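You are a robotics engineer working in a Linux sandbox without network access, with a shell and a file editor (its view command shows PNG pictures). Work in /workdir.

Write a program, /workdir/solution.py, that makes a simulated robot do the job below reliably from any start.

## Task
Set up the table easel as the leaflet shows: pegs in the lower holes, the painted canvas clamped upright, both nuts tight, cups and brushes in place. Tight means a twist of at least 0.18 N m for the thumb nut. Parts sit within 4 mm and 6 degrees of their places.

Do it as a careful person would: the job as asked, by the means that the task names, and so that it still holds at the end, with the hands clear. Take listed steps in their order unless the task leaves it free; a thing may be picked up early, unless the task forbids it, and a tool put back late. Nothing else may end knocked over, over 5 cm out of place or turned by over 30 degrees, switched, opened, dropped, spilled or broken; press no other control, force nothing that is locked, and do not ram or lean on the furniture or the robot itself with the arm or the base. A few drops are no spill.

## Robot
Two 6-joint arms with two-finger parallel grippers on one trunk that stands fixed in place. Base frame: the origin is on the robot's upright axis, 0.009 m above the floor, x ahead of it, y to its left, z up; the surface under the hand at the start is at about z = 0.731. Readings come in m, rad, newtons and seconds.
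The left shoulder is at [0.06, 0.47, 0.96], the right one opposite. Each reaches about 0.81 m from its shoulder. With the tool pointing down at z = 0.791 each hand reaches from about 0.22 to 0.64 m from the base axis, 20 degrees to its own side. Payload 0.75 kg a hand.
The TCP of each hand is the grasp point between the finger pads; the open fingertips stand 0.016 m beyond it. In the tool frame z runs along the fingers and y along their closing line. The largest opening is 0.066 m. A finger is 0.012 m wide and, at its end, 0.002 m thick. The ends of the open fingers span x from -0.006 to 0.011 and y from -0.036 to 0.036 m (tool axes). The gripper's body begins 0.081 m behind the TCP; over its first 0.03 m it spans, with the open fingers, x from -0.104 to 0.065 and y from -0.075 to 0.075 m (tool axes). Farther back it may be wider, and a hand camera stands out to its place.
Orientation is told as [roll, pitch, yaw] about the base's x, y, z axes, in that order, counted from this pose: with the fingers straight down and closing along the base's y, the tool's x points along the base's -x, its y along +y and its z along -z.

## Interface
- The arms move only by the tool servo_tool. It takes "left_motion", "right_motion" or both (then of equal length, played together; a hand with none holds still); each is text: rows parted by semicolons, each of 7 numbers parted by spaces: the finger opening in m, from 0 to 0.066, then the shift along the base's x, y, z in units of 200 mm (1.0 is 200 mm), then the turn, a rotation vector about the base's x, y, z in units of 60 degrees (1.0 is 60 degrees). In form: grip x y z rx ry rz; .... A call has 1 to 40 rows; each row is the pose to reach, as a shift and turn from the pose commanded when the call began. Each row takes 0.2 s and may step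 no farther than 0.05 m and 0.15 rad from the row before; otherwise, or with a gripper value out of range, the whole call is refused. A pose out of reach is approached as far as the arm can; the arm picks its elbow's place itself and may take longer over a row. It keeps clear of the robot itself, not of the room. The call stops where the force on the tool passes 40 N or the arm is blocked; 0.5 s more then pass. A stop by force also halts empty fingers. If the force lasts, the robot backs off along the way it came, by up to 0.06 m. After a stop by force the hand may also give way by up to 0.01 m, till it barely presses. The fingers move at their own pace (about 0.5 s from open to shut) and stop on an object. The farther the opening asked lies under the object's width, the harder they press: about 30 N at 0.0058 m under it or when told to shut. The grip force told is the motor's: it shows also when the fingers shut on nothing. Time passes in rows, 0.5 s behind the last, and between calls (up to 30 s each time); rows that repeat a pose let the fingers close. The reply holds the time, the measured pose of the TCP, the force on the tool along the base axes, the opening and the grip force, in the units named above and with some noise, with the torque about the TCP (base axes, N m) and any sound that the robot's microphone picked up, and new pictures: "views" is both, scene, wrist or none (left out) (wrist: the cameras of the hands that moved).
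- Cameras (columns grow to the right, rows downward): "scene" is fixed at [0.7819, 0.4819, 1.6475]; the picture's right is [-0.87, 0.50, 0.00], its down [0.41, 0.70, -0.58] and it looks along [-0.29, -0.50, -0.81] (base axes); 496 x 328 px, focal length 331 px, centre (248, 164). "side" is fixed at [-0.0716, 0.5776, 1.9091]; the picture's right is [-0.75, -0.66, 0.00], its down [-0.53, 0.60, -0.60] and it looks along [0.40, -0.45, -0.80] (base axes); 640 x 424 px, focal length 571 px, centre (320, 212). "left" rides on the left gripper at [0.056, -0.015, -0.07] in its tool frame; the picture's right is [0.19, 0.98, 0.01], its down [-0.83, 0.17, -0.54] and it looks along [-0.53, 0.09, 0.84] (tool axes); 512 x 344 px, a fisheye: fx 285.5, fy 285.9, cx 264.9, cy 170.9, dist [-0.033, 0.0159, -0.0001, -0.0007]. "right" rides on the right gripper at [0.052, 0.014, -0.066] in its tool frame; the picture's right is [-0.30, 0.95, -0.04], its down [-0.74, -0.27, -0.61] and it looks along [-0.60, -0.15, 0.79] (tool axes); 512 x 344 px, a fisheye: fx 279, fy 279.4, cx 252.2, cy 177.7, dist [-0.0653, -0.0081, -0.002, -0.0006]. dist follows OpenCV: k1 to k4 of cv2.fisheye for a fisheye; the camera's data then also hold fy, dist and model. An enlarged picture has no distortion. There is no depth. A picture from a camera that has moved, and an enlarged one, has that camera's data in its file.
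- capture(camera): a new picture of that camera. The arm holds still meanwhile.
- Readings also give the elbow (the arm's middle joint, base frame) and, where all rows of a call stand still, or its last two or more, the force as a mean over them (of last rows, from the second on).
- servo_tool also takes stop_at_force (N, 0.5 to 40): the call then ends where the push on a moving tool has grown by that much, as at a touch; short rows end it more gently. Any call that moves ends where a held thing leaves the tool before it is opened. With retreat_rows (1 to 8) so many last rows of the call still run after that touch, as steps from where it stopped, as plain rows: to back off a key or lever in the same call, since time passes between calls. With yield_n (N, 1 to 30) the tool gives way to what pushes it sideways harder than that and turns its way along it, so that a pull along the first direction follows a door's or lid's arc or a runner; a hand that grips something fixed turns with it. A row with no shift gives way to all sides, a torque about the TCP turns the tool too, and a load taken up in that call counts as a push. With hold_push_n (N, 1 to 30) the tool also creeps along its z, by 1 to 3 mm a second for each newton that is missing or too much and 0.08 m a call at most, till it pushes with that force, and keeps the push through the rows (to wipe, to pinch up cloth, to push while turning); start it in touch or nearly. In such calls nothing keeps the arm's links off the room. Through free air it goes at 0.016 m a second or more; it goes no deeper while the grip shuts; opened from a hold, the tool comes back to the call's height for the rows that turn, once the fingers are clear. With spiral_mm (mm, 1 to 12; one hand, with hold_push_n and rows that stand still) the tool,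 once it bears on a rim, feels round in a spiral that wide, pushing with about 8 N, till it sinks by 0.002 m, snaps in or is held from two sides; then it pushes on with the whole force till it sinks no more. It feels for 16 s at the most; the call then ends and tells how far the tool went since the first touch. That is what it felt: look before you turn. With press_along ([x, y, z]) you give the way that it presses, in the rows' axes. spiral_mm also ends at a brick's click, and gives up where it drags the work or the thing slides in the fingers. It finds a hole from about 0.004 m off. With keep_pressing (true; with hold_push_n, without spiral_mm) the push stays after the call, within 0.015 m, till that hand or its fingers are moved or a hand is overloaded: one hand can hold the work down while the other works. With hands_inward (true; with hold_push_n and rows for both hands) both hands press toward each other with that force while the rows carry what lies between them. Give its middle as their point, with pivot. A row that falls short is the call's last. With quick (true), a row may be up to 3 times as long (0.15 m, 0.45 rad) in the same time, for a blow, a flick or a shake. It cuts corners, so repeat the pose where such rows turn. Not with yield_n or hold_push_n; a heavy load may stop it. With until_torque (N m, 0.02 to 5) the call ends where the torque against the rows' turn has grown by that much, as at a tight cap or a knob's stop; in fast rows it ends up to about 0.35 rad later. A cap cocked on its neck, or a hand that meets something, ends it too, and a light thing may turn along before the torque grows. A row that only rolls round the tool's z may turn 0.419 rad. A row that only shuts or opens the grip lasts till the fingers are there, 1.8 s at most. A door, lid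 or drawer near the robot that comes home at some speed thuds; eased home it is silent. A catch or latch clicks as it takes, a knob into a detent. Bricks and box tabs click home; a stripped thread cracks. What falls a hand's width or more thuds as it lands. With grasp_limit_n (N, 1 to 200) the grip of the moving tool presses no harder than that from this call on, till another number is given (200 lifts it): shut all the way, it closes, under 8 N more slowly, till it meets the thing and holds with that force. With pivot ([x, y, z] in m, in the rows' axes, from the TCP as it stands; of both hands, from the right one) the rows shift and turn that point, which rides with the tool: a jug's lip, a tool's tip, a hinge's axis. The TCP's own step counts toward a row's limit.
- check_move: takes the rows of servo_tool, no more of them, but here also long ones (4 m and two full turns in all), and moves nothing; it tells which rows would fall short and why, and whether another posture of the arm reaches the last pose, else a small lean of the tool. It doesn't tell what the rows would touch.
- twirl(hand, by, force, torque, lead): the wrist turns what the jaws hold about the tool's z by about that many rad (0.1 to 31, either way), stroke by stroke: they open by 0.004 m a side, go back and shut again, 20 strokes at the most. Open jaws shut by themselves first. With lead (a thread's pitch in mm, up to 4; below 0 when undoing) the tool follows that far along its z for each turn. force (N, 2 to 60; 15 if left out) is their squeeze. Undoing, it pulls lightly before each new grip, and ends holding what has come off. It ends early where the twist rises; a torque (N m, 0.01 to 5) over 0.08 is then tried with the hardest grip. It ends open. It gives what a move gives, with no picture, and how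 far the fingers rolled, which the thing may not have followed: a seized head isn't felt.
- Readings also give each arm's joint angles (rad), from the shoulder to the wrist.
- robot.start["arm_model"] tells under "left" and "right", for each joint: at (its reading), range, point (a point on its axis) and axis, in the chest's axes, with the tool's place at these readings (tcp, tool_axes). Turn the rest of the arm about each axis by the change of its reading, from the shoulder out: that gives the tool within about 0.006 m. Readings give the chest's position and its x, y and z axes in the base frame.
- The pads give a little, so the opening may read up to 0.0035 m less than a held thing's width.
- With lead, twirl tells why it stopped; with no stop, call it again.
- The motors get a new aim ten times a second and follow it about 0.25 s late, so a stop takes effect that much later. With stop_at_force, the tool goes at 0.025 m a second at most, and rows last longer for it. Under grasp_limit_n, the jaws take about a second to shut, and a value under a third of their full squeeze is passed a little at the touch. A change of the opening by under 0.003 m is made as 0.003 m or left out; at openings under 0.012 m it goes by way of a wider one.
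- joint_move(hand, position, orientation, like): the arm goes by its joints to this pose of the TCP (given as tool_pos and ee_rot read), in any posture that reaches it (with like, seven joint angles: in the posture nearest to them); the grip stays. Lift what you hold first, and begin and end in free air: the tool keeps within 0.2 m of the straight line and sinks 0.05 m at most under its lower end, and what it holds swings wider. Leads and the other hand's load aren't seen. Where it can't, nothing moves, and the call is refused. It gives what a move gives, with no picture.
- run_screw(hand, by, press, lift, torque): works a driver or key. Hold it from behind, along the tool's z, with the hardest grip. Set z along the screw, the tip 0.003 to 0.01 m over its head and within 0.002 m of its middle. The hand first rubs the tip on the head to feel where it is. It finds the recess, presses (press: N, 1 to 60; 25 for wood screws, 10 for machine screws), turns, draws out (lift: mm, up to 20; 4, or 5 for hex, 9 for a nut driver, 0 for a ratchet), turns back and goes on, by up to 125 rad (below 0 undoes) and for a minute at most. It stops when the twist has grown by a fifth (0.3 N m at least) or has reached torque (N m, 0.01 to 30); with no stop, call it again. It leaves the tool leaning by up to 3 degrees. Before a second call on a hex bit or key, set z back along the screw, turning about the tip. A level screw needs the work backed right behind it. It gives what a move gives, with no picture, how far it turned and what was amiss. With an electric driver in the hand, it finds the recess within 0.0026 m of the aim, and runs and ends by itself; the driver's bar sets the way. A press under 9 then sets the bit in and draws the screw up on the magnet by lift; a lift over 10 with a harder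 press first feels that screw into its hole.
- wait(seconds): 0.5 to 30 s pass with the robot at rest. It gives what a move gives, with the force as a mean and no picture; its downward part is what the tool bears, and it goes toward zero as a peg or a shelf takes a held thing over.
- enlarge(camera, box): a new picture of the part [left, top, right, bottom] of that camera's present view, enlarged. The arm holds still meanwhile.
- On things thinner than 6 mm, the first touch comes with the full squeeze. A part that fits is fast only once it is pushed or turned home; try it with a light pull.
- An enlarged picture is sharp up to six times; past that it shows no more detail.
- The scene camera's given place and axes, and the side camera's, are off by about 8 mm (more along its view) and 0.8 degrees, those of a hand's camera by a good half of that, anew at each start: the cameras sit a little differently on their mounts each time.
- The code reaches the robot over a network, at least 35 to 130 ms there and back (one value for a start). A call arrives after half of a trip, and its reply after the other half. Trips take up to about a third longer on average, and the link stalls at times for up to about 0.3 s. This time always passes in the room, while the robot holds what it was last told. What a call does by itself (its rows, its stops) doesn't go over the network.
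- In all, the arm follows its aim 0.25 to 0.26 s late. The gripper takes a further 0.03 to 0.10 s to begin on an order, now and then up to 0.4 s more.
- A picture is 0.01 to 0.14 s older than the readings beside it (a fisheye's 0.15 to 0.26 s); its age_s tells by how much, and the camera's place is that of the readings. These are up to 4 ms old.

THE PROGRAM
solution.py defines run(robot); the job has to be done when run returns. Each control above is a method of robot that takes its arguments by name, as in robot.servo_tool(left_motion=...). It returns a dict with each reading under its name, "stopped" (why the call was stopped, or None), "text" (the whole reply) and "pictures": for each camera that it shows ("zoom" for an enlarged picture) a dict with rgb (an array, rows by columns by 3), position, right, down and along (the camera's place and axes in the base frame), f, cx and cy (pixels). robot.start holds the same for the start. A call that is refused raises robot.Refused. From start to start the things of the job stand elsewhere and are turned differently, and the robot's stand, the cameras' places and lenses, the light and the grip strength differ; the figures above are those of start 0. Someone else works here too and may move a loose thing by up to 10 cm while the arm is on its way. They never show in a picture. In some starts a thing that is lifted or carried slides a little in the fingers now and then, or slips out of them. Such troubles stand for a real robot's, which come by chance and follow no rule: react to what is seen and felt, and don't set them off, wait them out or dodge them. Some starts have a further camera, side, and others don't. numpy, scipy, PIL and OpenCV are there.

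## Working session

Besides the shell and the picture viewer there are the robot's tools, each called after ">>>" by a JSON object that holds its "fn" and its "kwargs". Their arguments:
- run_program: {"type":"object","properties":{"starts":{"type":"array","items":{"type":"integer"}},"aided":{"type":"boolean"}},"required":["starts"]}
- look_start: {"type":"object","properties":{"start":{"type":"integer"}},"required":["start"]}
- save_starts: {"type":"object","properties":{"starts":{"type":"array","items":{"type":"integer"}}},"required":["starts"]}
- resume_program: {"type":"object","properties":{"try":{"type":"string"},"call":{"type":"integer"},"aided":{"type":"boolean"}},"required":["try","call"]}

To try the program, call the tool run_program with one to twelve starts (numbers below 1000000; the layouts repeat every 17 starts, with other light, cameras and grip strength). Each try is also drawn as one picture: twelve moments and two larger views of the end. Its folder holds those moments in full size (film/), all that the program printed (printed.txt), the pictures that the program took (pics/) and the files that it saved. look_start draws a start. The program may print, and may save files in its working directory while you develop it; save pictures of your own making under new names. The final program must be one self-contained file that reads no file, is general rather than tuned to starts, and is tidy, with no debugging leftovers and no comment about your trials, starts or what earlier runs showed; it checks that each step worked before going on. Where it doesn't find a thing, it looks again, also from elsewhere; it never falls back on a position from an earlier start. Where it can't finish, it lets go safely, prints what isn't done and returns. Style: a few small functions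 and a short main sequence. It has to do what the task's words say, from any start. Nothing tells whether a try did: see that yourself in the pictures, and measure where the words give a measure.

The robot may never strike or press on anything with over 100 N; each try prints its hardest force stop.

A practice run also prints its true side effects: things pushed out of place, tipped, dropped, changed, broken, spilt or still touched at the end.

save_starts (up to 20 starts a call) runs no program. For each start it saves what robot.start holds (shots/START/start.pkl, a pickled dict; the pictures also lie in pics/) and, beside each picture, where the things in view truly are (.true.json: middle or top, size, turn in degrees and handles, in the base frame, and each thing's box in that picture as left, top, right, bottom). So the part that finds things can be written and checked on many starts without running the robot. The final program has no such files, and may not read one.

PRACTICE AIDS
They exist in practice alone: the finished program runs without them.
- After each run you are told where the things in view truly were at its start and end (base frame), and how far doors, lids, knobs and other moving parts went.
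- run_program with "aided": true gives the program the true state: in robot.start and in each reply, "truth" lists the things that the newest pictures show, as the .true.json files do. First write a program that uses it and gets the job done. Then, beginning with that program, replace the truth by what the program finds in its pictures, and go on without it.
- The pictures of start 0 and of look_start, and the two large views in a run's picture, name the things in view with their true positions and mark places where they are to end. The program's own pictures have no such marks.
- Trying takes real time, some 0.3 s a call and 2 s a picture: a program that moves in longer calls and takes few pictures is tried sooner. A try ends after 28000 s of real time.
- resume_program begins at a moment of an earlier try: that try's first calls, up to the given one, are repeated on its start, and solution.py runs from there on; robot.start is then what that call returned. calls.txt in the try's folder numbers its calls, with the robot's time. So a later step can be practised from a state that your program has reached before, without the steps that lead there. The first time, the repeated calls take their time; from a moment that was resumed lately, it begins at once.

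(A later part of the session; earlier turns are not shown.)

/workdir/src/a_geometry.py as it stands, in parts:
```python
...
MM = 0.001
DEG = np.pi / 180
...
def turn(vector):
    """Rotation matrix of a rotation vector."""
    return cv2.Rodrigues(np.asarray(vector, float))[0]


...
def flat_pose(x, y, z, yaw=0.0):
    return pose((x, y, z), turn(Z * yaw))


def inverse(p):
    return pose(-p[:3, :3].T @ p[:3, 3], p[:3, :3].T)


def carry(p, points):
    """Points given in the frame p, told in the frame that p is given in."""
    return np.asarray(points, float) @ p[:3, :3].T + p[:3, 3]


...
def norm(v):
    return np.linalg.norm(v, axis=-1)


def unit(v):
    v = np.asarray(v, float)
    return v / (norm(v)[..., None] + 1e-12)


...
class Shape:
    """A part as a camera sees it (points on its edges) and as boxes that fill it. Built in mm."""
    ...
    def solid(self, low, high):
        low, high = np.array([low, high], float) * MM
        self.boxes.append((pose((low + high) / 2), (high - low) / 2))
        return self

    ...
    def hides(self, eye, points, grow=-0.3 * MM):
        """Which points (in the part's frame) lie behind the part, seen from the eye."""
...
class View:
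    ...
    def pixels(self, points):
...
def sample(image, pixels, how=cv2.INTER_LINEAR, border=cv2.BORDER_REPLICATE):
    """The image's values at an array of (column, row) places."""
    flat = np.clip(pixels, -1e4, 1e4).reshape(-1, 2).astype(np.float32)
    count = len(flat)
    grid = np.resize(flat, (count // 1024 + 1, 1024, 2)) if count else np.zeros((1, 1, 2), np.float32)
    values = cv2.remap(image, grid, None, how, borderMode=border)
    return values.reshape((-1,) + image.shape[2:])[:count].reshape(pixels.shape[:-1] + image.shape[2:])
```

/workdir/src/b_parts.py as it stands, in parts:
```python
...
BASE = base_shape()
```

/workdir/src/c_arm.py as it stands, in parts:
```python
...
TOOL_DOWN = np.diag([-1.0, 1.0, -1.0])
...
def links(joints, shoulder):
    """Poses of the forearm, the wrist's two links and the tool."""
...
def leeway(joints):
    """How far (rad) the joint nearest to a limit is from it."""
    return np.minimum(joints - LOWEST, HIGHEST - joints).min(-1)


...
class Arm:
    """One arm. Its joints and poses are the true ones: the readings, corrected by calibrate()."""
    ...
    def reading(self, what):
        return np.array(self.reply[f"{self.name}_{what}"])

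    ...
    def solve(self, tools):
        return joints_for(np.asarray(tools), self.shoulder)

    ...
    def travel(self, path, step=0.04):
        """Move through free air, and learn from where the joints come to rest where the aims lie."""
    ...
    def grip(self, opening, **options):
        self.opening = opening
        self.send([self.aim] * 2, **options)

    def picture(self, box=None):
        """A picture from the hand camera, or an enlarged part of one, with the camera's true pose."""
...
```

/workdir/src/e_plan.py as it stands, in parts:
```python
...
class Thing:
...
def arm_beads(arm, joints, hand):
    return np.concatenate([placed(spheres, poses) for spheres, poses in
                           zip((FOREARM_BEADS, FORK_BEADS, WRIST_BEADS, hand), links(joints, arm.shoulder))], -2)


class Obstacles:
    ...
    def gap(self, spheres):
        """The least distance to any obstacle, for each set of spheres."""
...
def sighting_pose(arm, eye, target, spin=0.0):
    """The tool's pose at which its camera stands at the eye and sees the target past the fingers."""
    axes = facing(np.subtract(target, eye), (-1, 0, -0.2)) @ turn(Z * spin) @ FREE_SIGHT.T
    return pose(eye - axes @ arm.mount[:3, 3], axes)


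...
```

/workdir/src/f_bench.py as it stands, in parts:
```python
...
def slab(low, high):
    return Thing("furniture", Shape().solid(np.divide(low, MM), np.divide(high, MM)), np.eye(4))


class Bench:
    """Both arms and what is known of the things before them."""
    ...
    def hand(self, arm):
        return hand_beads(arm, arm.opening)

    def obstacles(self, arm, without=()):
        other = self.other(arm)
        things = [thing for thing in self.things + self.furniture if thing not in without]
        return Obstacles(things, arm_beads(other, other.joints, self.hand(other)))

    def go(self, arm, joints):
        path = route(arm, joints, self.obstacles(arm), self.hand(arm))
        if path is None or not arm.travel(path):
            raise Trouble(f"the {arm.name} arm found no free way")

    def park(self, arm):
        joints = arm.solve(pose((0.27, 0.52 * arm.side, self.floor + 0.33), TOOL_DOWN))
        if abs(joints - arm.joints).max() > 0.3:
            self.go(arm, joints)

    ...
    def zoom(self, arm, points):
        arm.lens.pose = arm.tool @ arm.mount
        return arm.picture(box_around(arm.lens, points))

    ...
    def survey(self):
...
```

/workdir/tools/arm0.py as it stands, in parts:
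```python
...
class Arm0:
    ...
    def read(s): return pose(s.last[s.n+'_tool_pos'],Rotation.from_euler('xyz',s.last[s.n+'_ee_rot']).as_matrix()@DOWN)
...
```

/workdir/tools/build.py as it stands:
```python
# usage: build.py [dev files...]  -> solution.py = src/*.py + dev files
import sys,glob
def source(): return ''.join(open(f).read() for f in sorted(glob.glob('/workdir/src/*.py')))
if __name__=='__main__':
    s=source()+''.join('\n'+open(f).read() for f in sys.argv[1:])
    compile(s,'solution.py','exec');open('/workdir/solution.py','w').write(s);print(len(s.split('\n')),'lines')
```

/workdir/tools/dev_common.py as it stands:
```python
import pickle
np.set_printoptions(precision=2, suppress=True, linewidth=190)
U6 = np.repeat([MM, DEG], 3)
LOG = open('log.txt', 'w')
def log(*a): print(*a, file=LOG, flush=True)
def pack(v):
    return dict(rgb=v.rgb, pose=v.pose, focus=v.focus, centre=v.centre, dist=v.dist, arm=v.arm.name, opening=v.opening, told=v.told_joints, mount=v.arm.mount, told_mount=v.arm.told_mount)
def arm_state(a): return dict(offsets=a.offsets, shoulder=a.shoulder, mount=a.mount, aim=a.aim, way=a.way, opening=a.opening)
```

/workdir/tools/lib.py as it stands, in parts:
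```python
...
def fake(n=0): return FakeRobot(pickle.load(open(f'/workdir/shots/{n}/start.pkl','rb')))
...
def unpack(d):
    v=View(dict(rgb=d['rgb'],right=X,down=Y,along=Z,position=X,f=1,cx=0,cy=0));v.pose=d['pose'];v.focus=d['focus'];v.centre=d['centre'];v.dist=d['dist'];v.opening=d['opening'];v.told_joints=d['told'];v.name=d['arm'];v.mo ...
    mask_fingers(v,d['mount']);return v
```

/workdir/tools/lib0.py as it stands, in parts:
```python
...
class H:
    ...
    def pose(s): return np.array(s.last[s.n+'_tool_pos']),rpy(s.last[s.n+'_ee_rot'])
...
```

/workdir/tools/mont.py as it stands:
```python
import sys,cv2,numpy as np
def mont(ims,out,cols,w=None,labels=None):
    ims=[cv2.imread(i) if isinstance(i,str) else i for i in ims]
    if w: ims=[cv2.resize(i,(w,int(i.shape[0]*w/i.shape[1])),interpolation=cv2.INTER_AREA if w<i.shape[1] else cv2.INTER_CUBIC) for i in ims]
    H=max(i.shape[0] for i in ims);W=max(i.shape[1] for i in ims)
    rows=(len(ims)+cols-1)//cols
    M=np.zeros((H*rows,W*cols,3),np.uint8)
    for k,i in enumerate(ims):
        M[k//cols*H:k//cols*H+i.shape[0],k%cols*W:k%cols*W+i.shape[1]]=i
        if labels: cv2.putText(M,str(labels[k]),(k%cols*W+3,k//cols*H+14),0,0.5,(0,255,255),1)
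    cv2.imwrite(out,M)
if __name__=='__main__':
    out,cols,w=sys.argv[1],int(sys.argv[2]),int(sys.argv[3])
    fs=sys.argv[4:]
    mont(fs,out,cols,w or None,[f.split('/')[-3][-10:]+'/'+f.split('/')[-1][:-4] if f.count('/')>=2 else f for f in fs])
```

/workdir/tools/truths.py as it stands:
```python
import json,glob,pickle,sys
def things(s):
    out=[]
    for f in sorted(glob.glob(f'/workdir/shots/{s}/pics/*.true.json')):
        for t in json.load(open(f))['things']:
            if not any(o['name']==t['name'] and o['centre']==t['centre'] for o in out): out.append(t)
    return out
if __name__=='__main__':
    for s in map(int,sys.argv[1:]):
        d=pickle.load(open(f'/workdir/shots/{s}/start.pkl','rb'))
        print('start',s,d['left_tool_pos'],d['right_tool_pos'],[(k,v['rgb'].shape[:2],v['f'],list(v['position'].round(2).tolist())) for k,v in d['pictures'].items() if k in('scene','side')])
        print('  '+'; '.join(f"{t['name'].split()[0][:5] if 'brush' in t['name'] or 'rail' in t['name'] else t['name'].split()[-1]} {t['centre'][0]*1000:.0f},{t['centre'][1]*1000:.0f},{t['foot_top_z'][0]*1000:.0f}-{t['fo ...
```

```bash
cd /workdir && tail -3 runs/013_start0/calls.txt | cut -c1-200 && cat > tools/embed.py <<'EOF'
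import pickle,base64,zlib
def embed(obj,path='/workdir/tmp/state.py'):
    open(path,'w').write('import pickle,base64,zlib\nSTATE=pickle.loads(zlib.decompress(base64.b64decode(%r)))\n'%base64.b64encode(zlib.compress(pickle.dumps(obj))))
EOF
python - <<'EOF'
import sys,pickle;sys.path[:0]=['/workdir/tools']
from embed import embed
from truths import things
d=pickle.load(open('/workdir/runs/013_start0/survey.pkl','rb'))
embed(dict(base=d['base'],arms=d['arms'],truth=things(0)))
EOF
cat > tools/dev_measure.py <<'EOF'
def true_pose(t): return flat_pose(*t['centre'][:2], t['foot_top_z'][0], t['yaw'] * DEG)
def run(robot):
    t0 = time.time()
    first = dict(robot.start); print(list(first.keys())[-4:], list(first.get('pictures', {})))
    class R:
        start = dict(first, arm_model={n: dict(point=[0, [.06, s * .47, 0]]) for n, s in (('left', 1), ('right', -1))}, pictures={n: robot.capture(camera=n)['pictures'][n] for n in ('left', 'right')})
        start.update({k: v for k, v in robot.wait(seconds=.5).items() if k != 'pictures'})
        def __getattr__(s, k): return getattr(robot, k)
    b = Bench(R())
    for a, s in zip(b.arms, STATE['arms']): a.__dict__.update(s)
    tr = STATE['truth']; W = STATE['base'] @ inverse(true_pose(tr[0]))
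    b.base = Thing('base', BASE, STATE['base']); b.floor = b.base.pose[2, 3]
    b.things = [b.base] + [Thing(t['name'], Shape().solid(np.array(t['size']) * (-500, -500, 0), np.array(t['size']) * (500, 500, 1000)), W @ true_pose(t)) for t in tr[1:]]
    b.furniture += [slab((0.24, -1, 0), (1, 1, b.floor + .012)), slab((0.70, -.4, 0), (1, .4, 1.02))]
    chance = np.random.default_rng(0); out = []
    def looks(arm, thing, at, size, n, dist=(.15, .2), up=.5):
        target = carry(thing.pose, np.array(at) * MM)
        eyes = target + unit(chance.normal(size=(2500, 3)) + Z * up) * chance.uniform(*dist, (2500, 1))
        joints = arm.solve([sighting_pose(arm, e, target, chance.uniform(-np.pi, np.pi)) for e in eyes])
        k = leeway(joints) > .08; joints, eyes = joints[k], eyes[k]
        k = b.obstacles(arm).gap(arm_beads(arm, joints, b.hand(arm))) > .022; joints, eyes = joints[k], eyes[k]
        k = [not any(t.shape.hides(carry(inverse(t.pose), e), carry(inverse(t.pose), target[None]), .008)[0] for t in b.things if t is not thing) for e in eyes]; joints, eyes = joints[k], eyes[k]
        if not len(joints): return log('none', thing.name)
        pick = [eyes[:, 2].argmin()]
        for _ in range(n - 1): pick.append(cdist(eyes, eyes[pick]).min(1).argmax())
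        for i in pick:
            near = np.where(norm(eyes - eyes[i]) < .03)[0]; i = near[abs(joints[near] - arm.joints).max(1).argmin()]
            try: b.go(arm, joints[i])
            except Trouble as e: log(e, arm.reply['stopped']); continue
            out.append((thing.name, at, thing.pose, pack(b.zoom(arm, target + np.vstack([np.eye(3), -np.eye(3)]) * size * MM))))
    T = lambda name, k=0: [t for t in b.things if name in t.name][k]
    L, Rr = b.arms
    looks(Rr, T('peg'), (0, 0, 17), 22, 4); looks(Rr, T('nut'), (0, 0, 8), 22, 4); looks(Rr, T('cup'), (0, 0, 20), 30, 4)
    for n in ('blue', 'green', 'yellow'): looks(Rr, T(n), (0, 0, 55), 65, 3, (.18, .24))
    looks(Rr, T('canvas'), (0, 0, 50), 95, 3, (.22, .28))
    looks(Rr, T('upright', 1), (0, 0, 60), 70, 3, (.2, .3)); looks(Rr, T('upright', 1), (0, 0, 210), 30, 3)
    looks(Rr, b.base, (60, 1, 58), 25, 3, up=9); looks(Rr, b.base, (126, 0, 20), 20, 2, up=5)
    b.park(Rr)
    for n in ('cross', 'ledge', 'clamp', 'head'):
        t = T(n); s = np.sign(t.pose[1, 0])
        looks(L, t, (s * 68, 0, 10), 32, 3, (.15, .22)); looks(L, t, (0, 0, 10), 85, 2, (.22, .26), 2)
    looks(L, b.base, (-122, -35, 20), 25, 2, up=3)
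    pickle.dump(out, open('parts.pkl', 'wb')); out = []
    b.park(L); G = pose((.33, -.14, 1.0), turn(Z * .88) @ TOOL_DOWN); q = Rr.solve(G)
    b.go(Rr, q); target = np.array([.33, -.14, 1.07]); eye = target + (.0, .33, .03)
    b.go(L, L.solve(sighting_pose(L, eye, target, 0)))
    for k, (roll, g) in enumerate(((.88, .066), (.88 - 1.57, .066), (.88 - 1.57, .02), (.88 - 3.14, .02), (.88 + 1.57, .02), (.88 + 1.57, .0))):
        q[5] = roll; Rr.travel([q.copy()]); Rr.grip(g); Rr.grip(g)
        for c, r in ((target, .11), (target - Z * .085, .045)):
            out.append((Rr.joints, Rr.shoulder, Rr.mount, float(Rr.reading('width')), pack(b.zoom(L, c + np.vstack([np.eye(3), -np.eye(3)]) * r)), pack(Rr.picture()) if r > .1 else None))
    pickle.dump(out, open('grip.pkl', 'wb')); print(time.time() - t0)
EOF
python tools/build.py tools/dev_common.py tmp/state.py tools/dev_measure.py; cat > tmp/t2.py <<'EOF'
exec(open('/workdir/tools/lib.py').read())
r=fake(0);L=Arm(r,'left',r.start);R=Arm(r,'right',r.start)
target = np.array([.33, -.14, 1.07]); eye = target + (.0, .33, .03)
for sp in(0,1.57,-1.57,3.14):
  T=sighting_pose(L, eye, target, sp);q=L.solve(T);print(q,leeway(q),T[:3,0])
print(R.solve(pose((.33, -.14, 1.0), turn(Z * .88) @ TOOL_DOWN)))
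from truths import things
print(things(0)[1:3])
EOF
python tmp/t2.py
```

```text
83 139.2 s servo_tool
84 140.2 s wait
85 140.3 s enlarge
906 lines
[-0.45  0.24  1.76 -1.5   1.37  0.57] 0.7278948390750328 [-0.94  0.31 -0.16]
[-0.6  -0.1   1.88 -1.25  0.88  1.75] 0.664606741856688 [ 0.19  0.38 -0.91]
[-0.54  0.2   2.21 -2.07  1.41 -0.44] 0.6866152645979602 [-0.19  0.21  0.96]
[-0.77 -0.22  2.34 -2.3   0.71 -2.04] 0.4923535974874954 [0.94 0.27 0.21]
[0.89 0.24 1.46 0.   1.44 0.01]
[{'name': 'easel upright', 'centre': [0.635, 0.056, 0.854], 'size': [0.018, 0.014, 0.235], 'yaw': 87.0, 'tilt': 0, 'foot_top_z': [0.737, 0.972], 'box': [204, 239, 237, 348]}, {'name': 'rest peg', 'centre': [0.364, -0.325, 0.754], 'size': [0.014, 0.014, 0.034], 'yaw': -155.0, 'tilt': 0, 'foot_top_z': [0.737, 0.771], 'box': [30, 91, 45, 104]}]
```

>>> {"fn": "resume_program", "kwargs": {"try": "013_start0", "call": 85}}

```text
start 0: the program ran to its end; ended at 613 s after 271 calls; force stops 0; side effects: none; picture: runs/014_start0/film.png
truly, at the start (base frame, m): easel base middle [0.469, -0.031, 0.768], turned -83.0 degrees; easel upright middle [0.635, 0.056, 0.854], turned 87.0 degrees; rest peg middle [0.364, -0.325, 0.754], turned -155.0 degrees; easel upright middle [0.603, -0.083, 0.854], turned 98.0 degrees; rest peg middle [0.355, 0.012, 0.754], turned 116.0 degrees; cross rail middle [0.375, 0.284, 0.744], turned 65.0 degrees; picture ledge middle [0.467, 0.24, 0.747], turned 76.0 degrees; top clamp middle [0.567, 0.263, 0.747], turned -106.0 degrees; head rail middle [0.663, 0.224, 0.743], turned -98.0 degrees; painted canvas middle [0.623, -0.319, 0.787], turned 87.0 degrees; dipper cup middle [0.415, -0.284, 0.756], turned 107.0 degrees; dipper cup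 middle [0.499, -0.517, 0.75], turned -92.0 degrees; blue stencil brush middle [0.53, -0.293, 0.797], turned -135.0 degrees; green stencil brush middle [0.514, -0.401, 0.792], turned -108.0 degrees; yellow stencil brush middle [0.503, -0.238, 0.787], turned -61.0 degrees; thumb nut middle [0.336, -0.142, 0.744], turned -28.0 degrees
truly, at the end (base frame, m): easel base middle [0.491, -0.073, 0.768], turned -83.0 degrees; easel upright middle [0.635, 0.056, 0.854], turned 87.0 degrees; rest peg middle [0.364, -0.325, 0.754], turned -155.0 degrees; easel upright middle [0.603, -0.083, 0.854], turned 98.0 degrees; rest peg middle [0.355, 0.012, 0.754], turned 116.0 degrees; cross rail middle [0.375, 0.284, 0.744], turned 65.0 degrees; picture ledge middle [0.467, 0.24, 0.747], turned 76.0 degrees; top clamp middle [0.567, 0.263, 0.747], turned -106.0 degrees; head rail middle [0.663, 0.224, 0.743], turned -98.0 degrees; painted canvas middle [0.623, -0.319, 0.787], turned 87.0 degrees; dipper cup middle [0.415, -0.284, 0.756], turned 107.0 degrees; dipper cup middle [0.499, -0.517, 0.75], turned -92.0 degrees; blue stencil brush middle [0.53, -0.293, 0.797], turned -135.0 degrees; green stencil brush middle [0.514, -0.401, 0.792], turned -108.0 degrees; yellow stencil brush middle [0.503, -0.238, 0.787], turned -61.0 degrees; thumb nut middle [0.336, -0.142, 0.744], turned -28.0 degrees
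['chest axes', '1.71 times; it has an f, cx and cy of its own', 'pictures', 'arm_model'] ['zoom']
283.3353691101074
```

```bash
cd /workdir && cat > tmp/t3.py <<'EOF'
exec(open('/workdir/tools/lib.py').read())
P=pickle.load(open('runs/014_start0/parts.pkl','rb'))
print(len(P),[(i,p[0][:8]) for i,p in enumerate(P) if i==0 or p[0]!=P[i-1][0]])
ims=[p[3]['rgb'][...,::-1].copy() for p in P]
mont(ims[:30],'tmp/m.png',6,330,list(range(30)));mont(ims[30:],'tmp/m2.png',7,285,list(range(30,70)))
EOF
python tmp/t3.py; cat runs/014_start0/log.txt
```

```text
56 [(0, 'rest peg'), (4, 'thumb nu'), (8, 'dipper c'), (12, 'blue ste'), (15, 'green st'), (17, 'yellow s'), (20, 'painted '), (23, 'easel up'), (29, 'base'), (34, 'cross ra'), (39, 'picture '), (44, 'top clam'), (49, 'head rai'), (54, 'base')]
the right arm found no free way stopped in row 13 (right hand): the arm was blocked; the commanded pose is now the measured one
```

View /workdir/tmp/m.png

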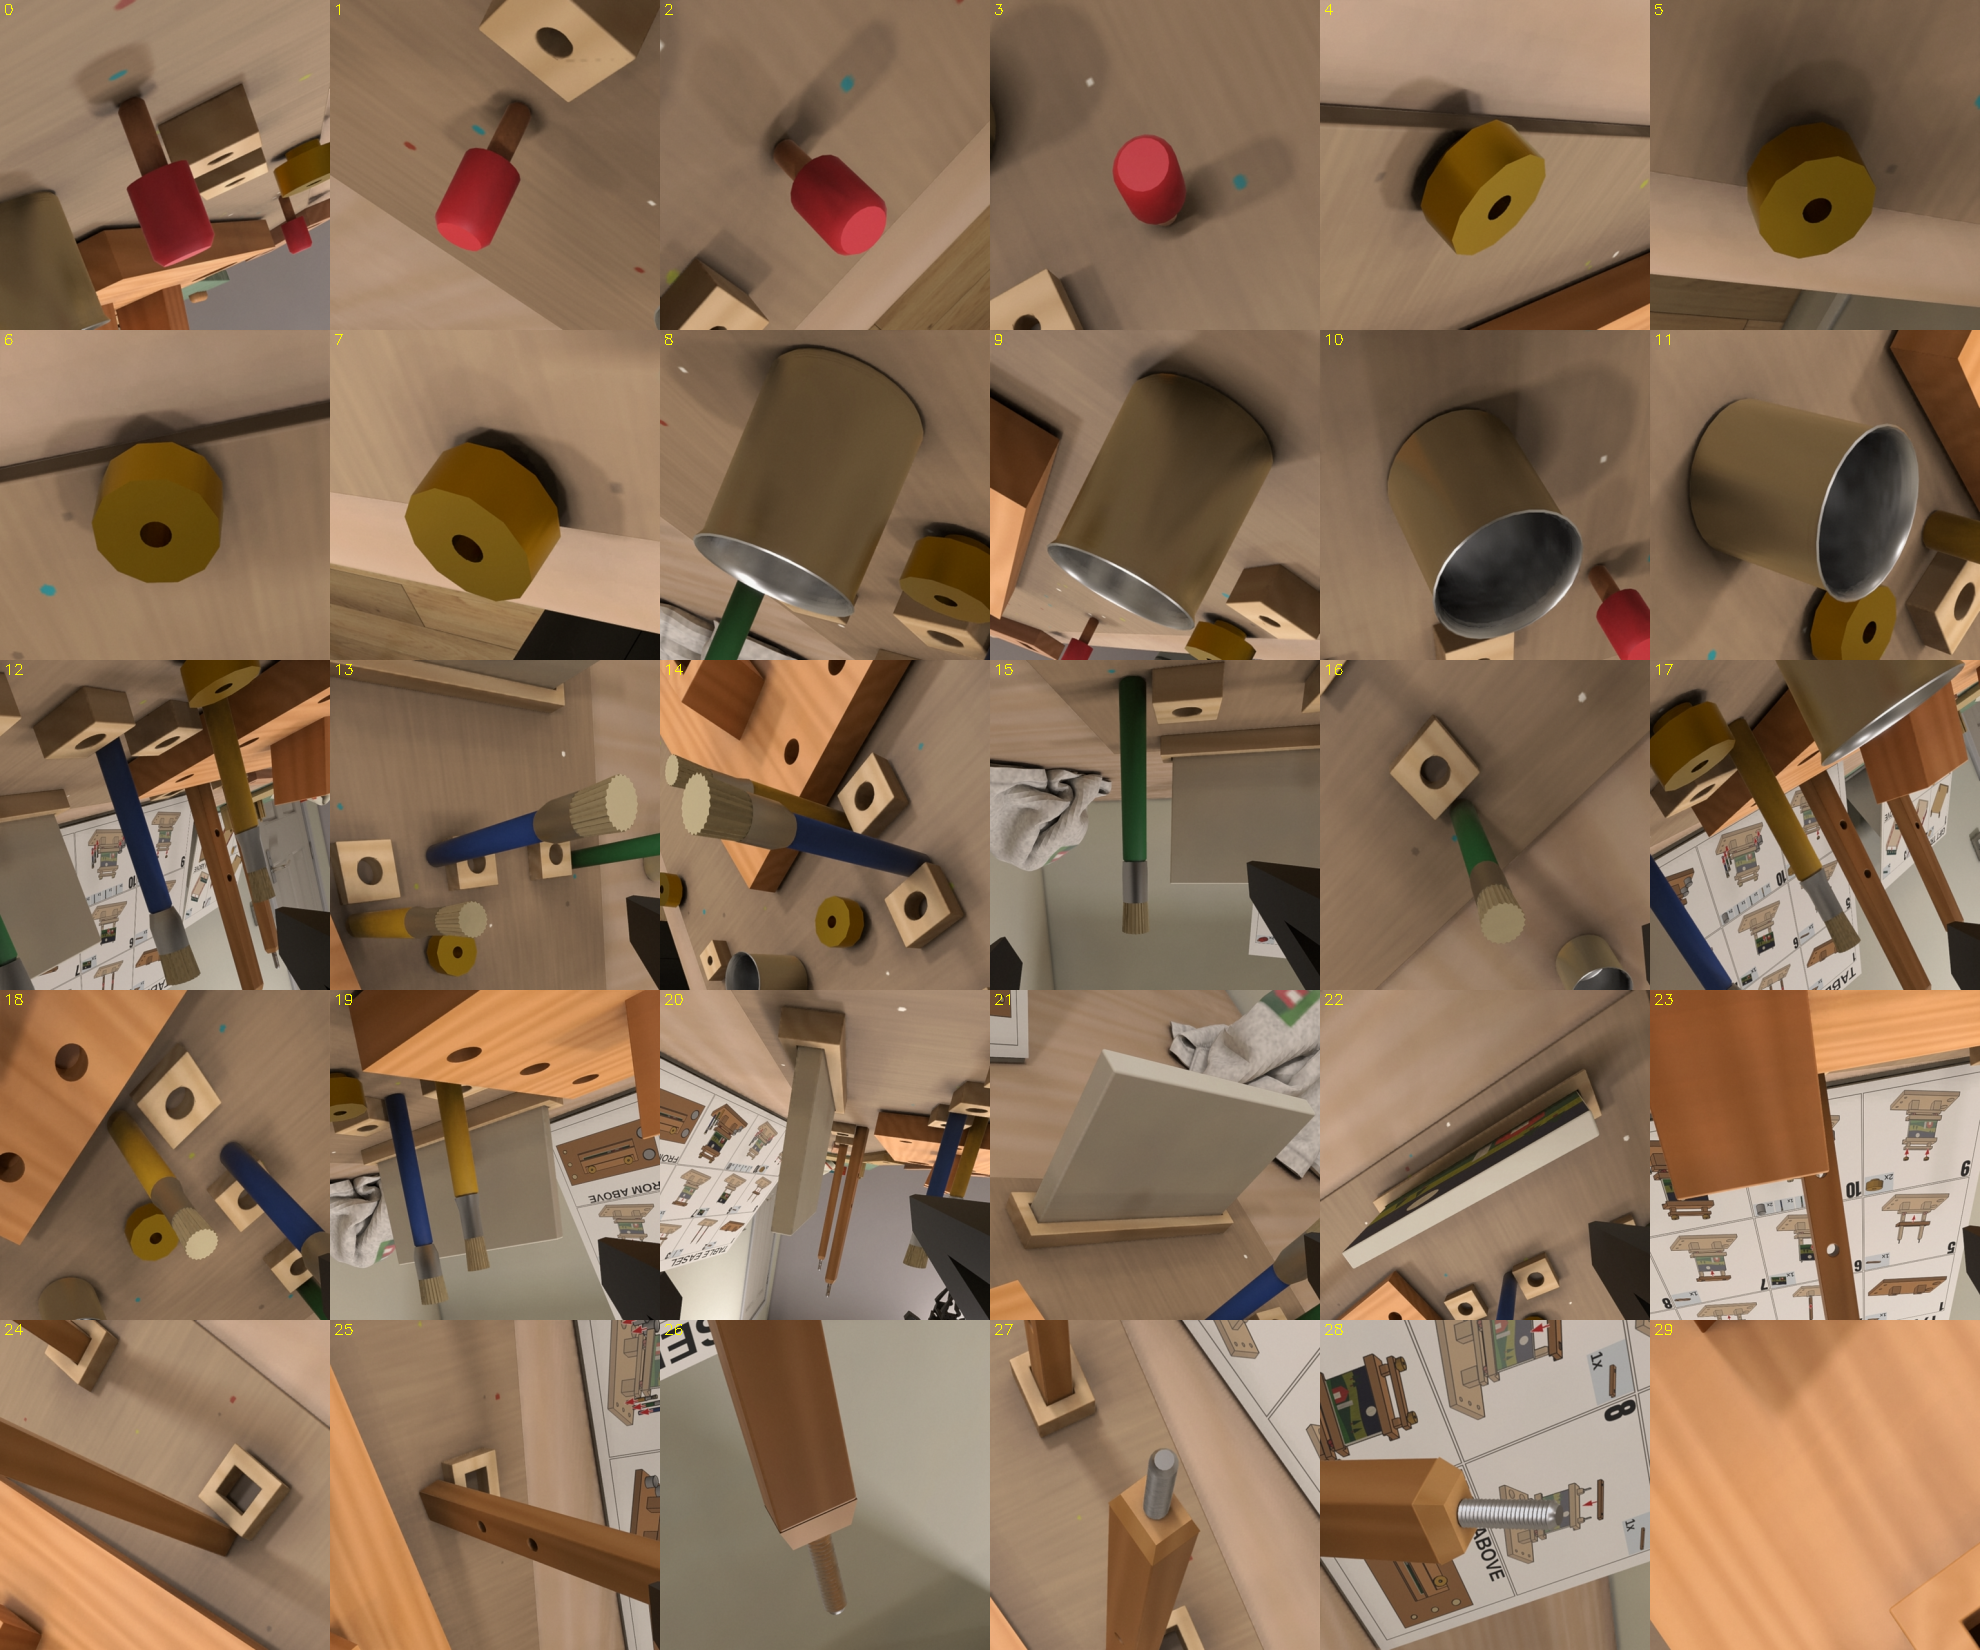

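View /workdir/tmp/m2.png

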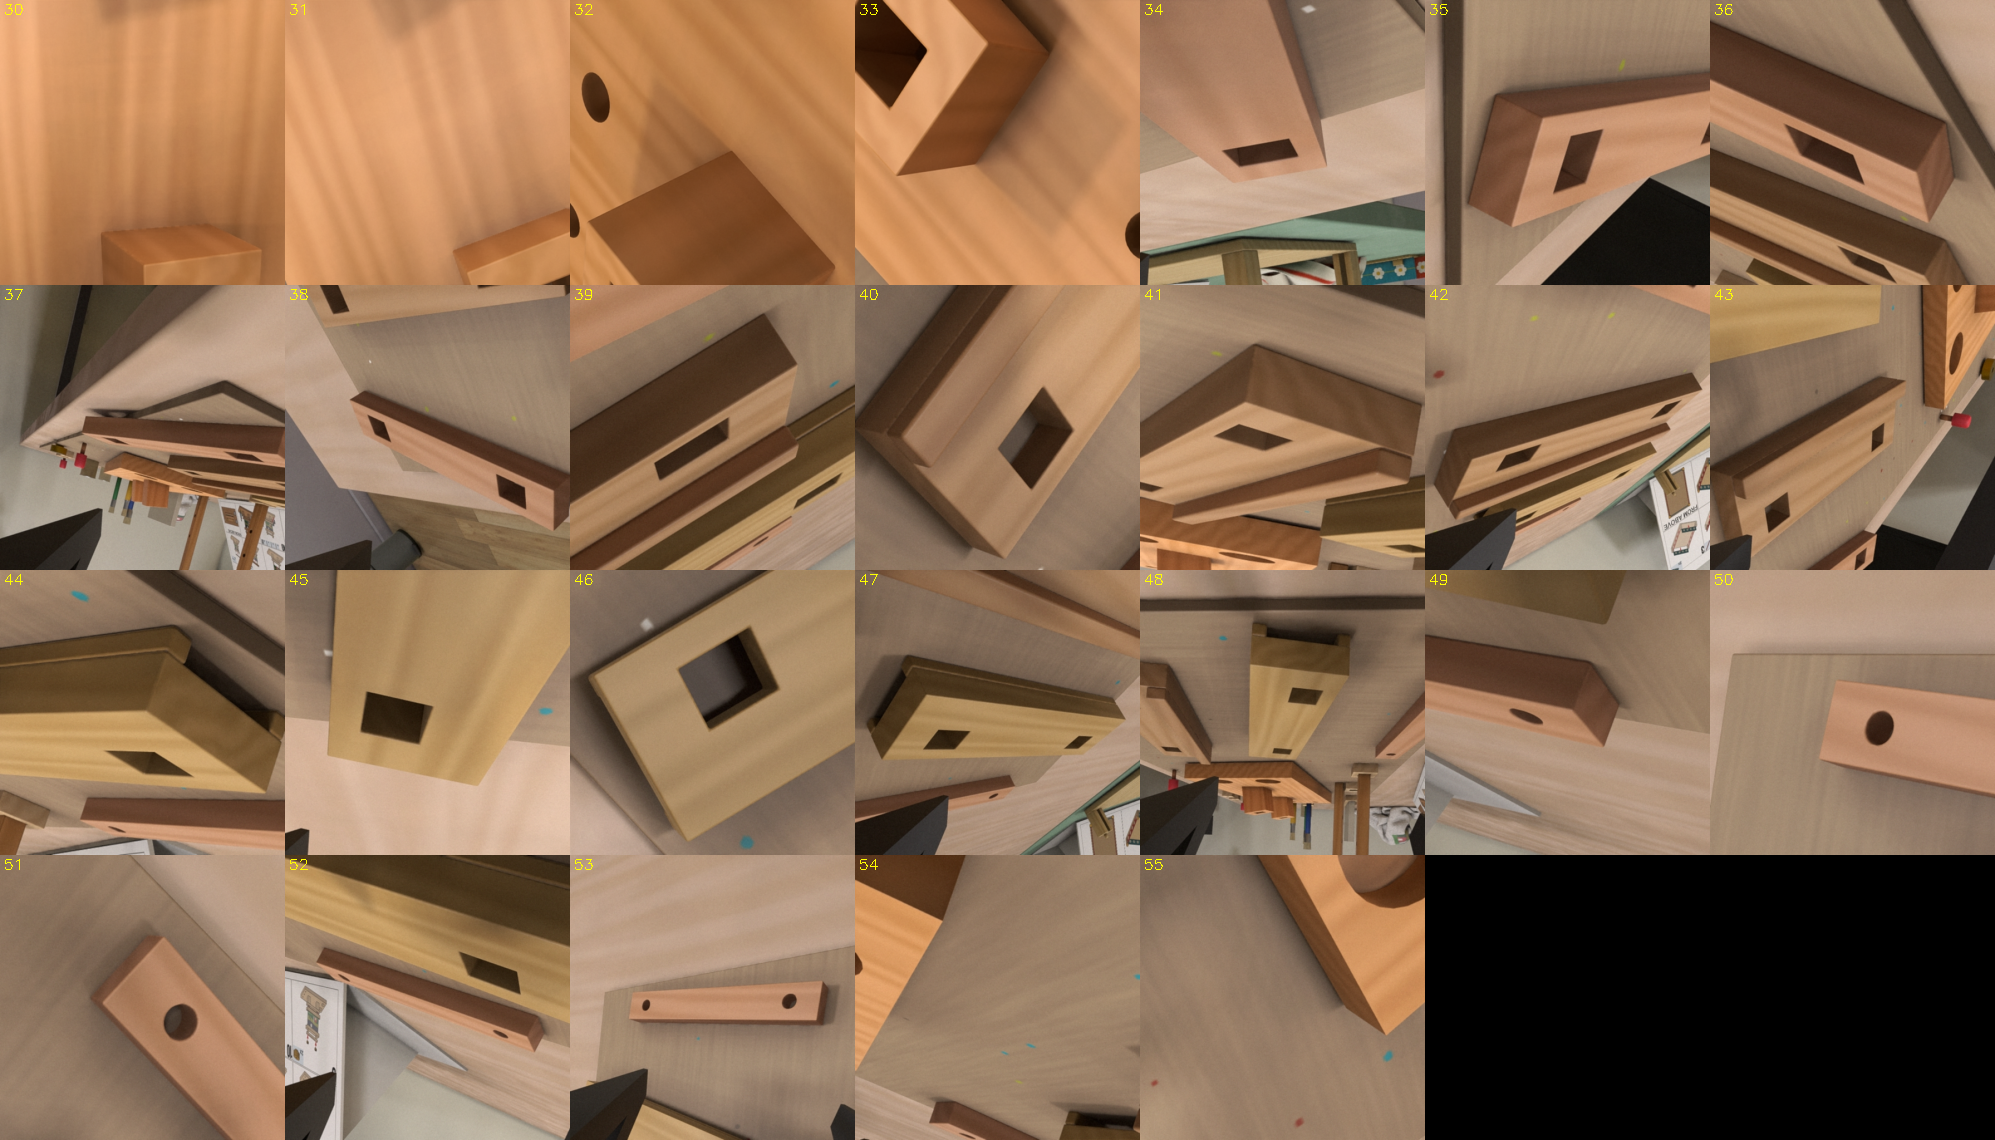

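```bash
cd /workdir && grep -n -i -B3 -A2 "block\|stop" runs/014_start0/calls.txt | cut -c1-220 | head; cat > tmp/t4.py <<'EOF'
exec(open('/workdir/tools/lib.py').read())
P=pickle.load(open('runs/014_start0/parts.pkl','rb'))
for i in range(13,18): print(i,P[i][3]['told'],P[i][3]['pose'][:3,3])
G=pickle.load(open('runs/014_start0/grip.pkl','rb'))
class A: pass
ims=[]
for q,sh,mt,w,d,own in G:
    v=unpack(d);a=A();a.shoulder=sh;a.mount=mt;T=links(q,sh)[-1]
    # resample on the tool plane that faces the camera
    e=carry(inverse(T),v.pose[:3,3]);ax=0 if abs(e[1])>abs(e[0]) else 1
    big=own is not None;R=(np.linspace(-.125,.125,500),np.linspace(-.23,.02,500)) if big else (np.linspace(-.0625,.0625,500),np.linspace(-.105,.02,500))
    U,Wz=np.meshgrid(*R);p=np.zeros(U.shape+(3,));p[...,ax]=U;p[...,2]=Wz
    im=(255*(sample(v.tone,v.pixels(carry(T,p)),border=0)/255)**.6).astype(np.uint8)[...,::-1].copy()
    st=.02 if big else .01
    for g in np.arange(-.24,.13,st):
        x=int(round((g-R[0][0])/(R[0][1]-R[0][0])));y=int(round((g-R[1][0])/(R[1][1]-R[1][0])));c=(0,0,255) if abs(g)<1e-6 else (0,255,255)
        if 0<=x<500: im[::3,x]=c
        if 0<=y<500: im[y,::3]=c
    cv2.putText(im,'xy'[ax]+' w%.0f eye %s'%(w*1000,(e*1000).round()),(3,490),0,.5,(255,255,0),1);ims.append(im)
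mont([ims[i] for i in(0,2,6,8,1,3,5,7,9,11)],'tmp/m.png',4)
EOF
python tmp/t4.py
```

```text
13 [ 0.83  0.78  1.12 -0.76  1.55 -2.44] [ 0.52 -0.15  0.95]
14 [-0.13  0.99  0.84  0.79  1.82  1.9 ] [ 0.63 -0.41  0.94]
15 [ 0.68  0.52  2.52 -2.23  1.24  2.76] [ 0.35 -0.36  0.8 ]
16 [ 0.29  0.48  1.26 -0.15  1.49  2.38] [ 0.56 -0.31  1.  ]
17 [-0.16  0.64  2.46  2.03  1.34 -2.86] [ 0.35 -0.4   0.79]
```

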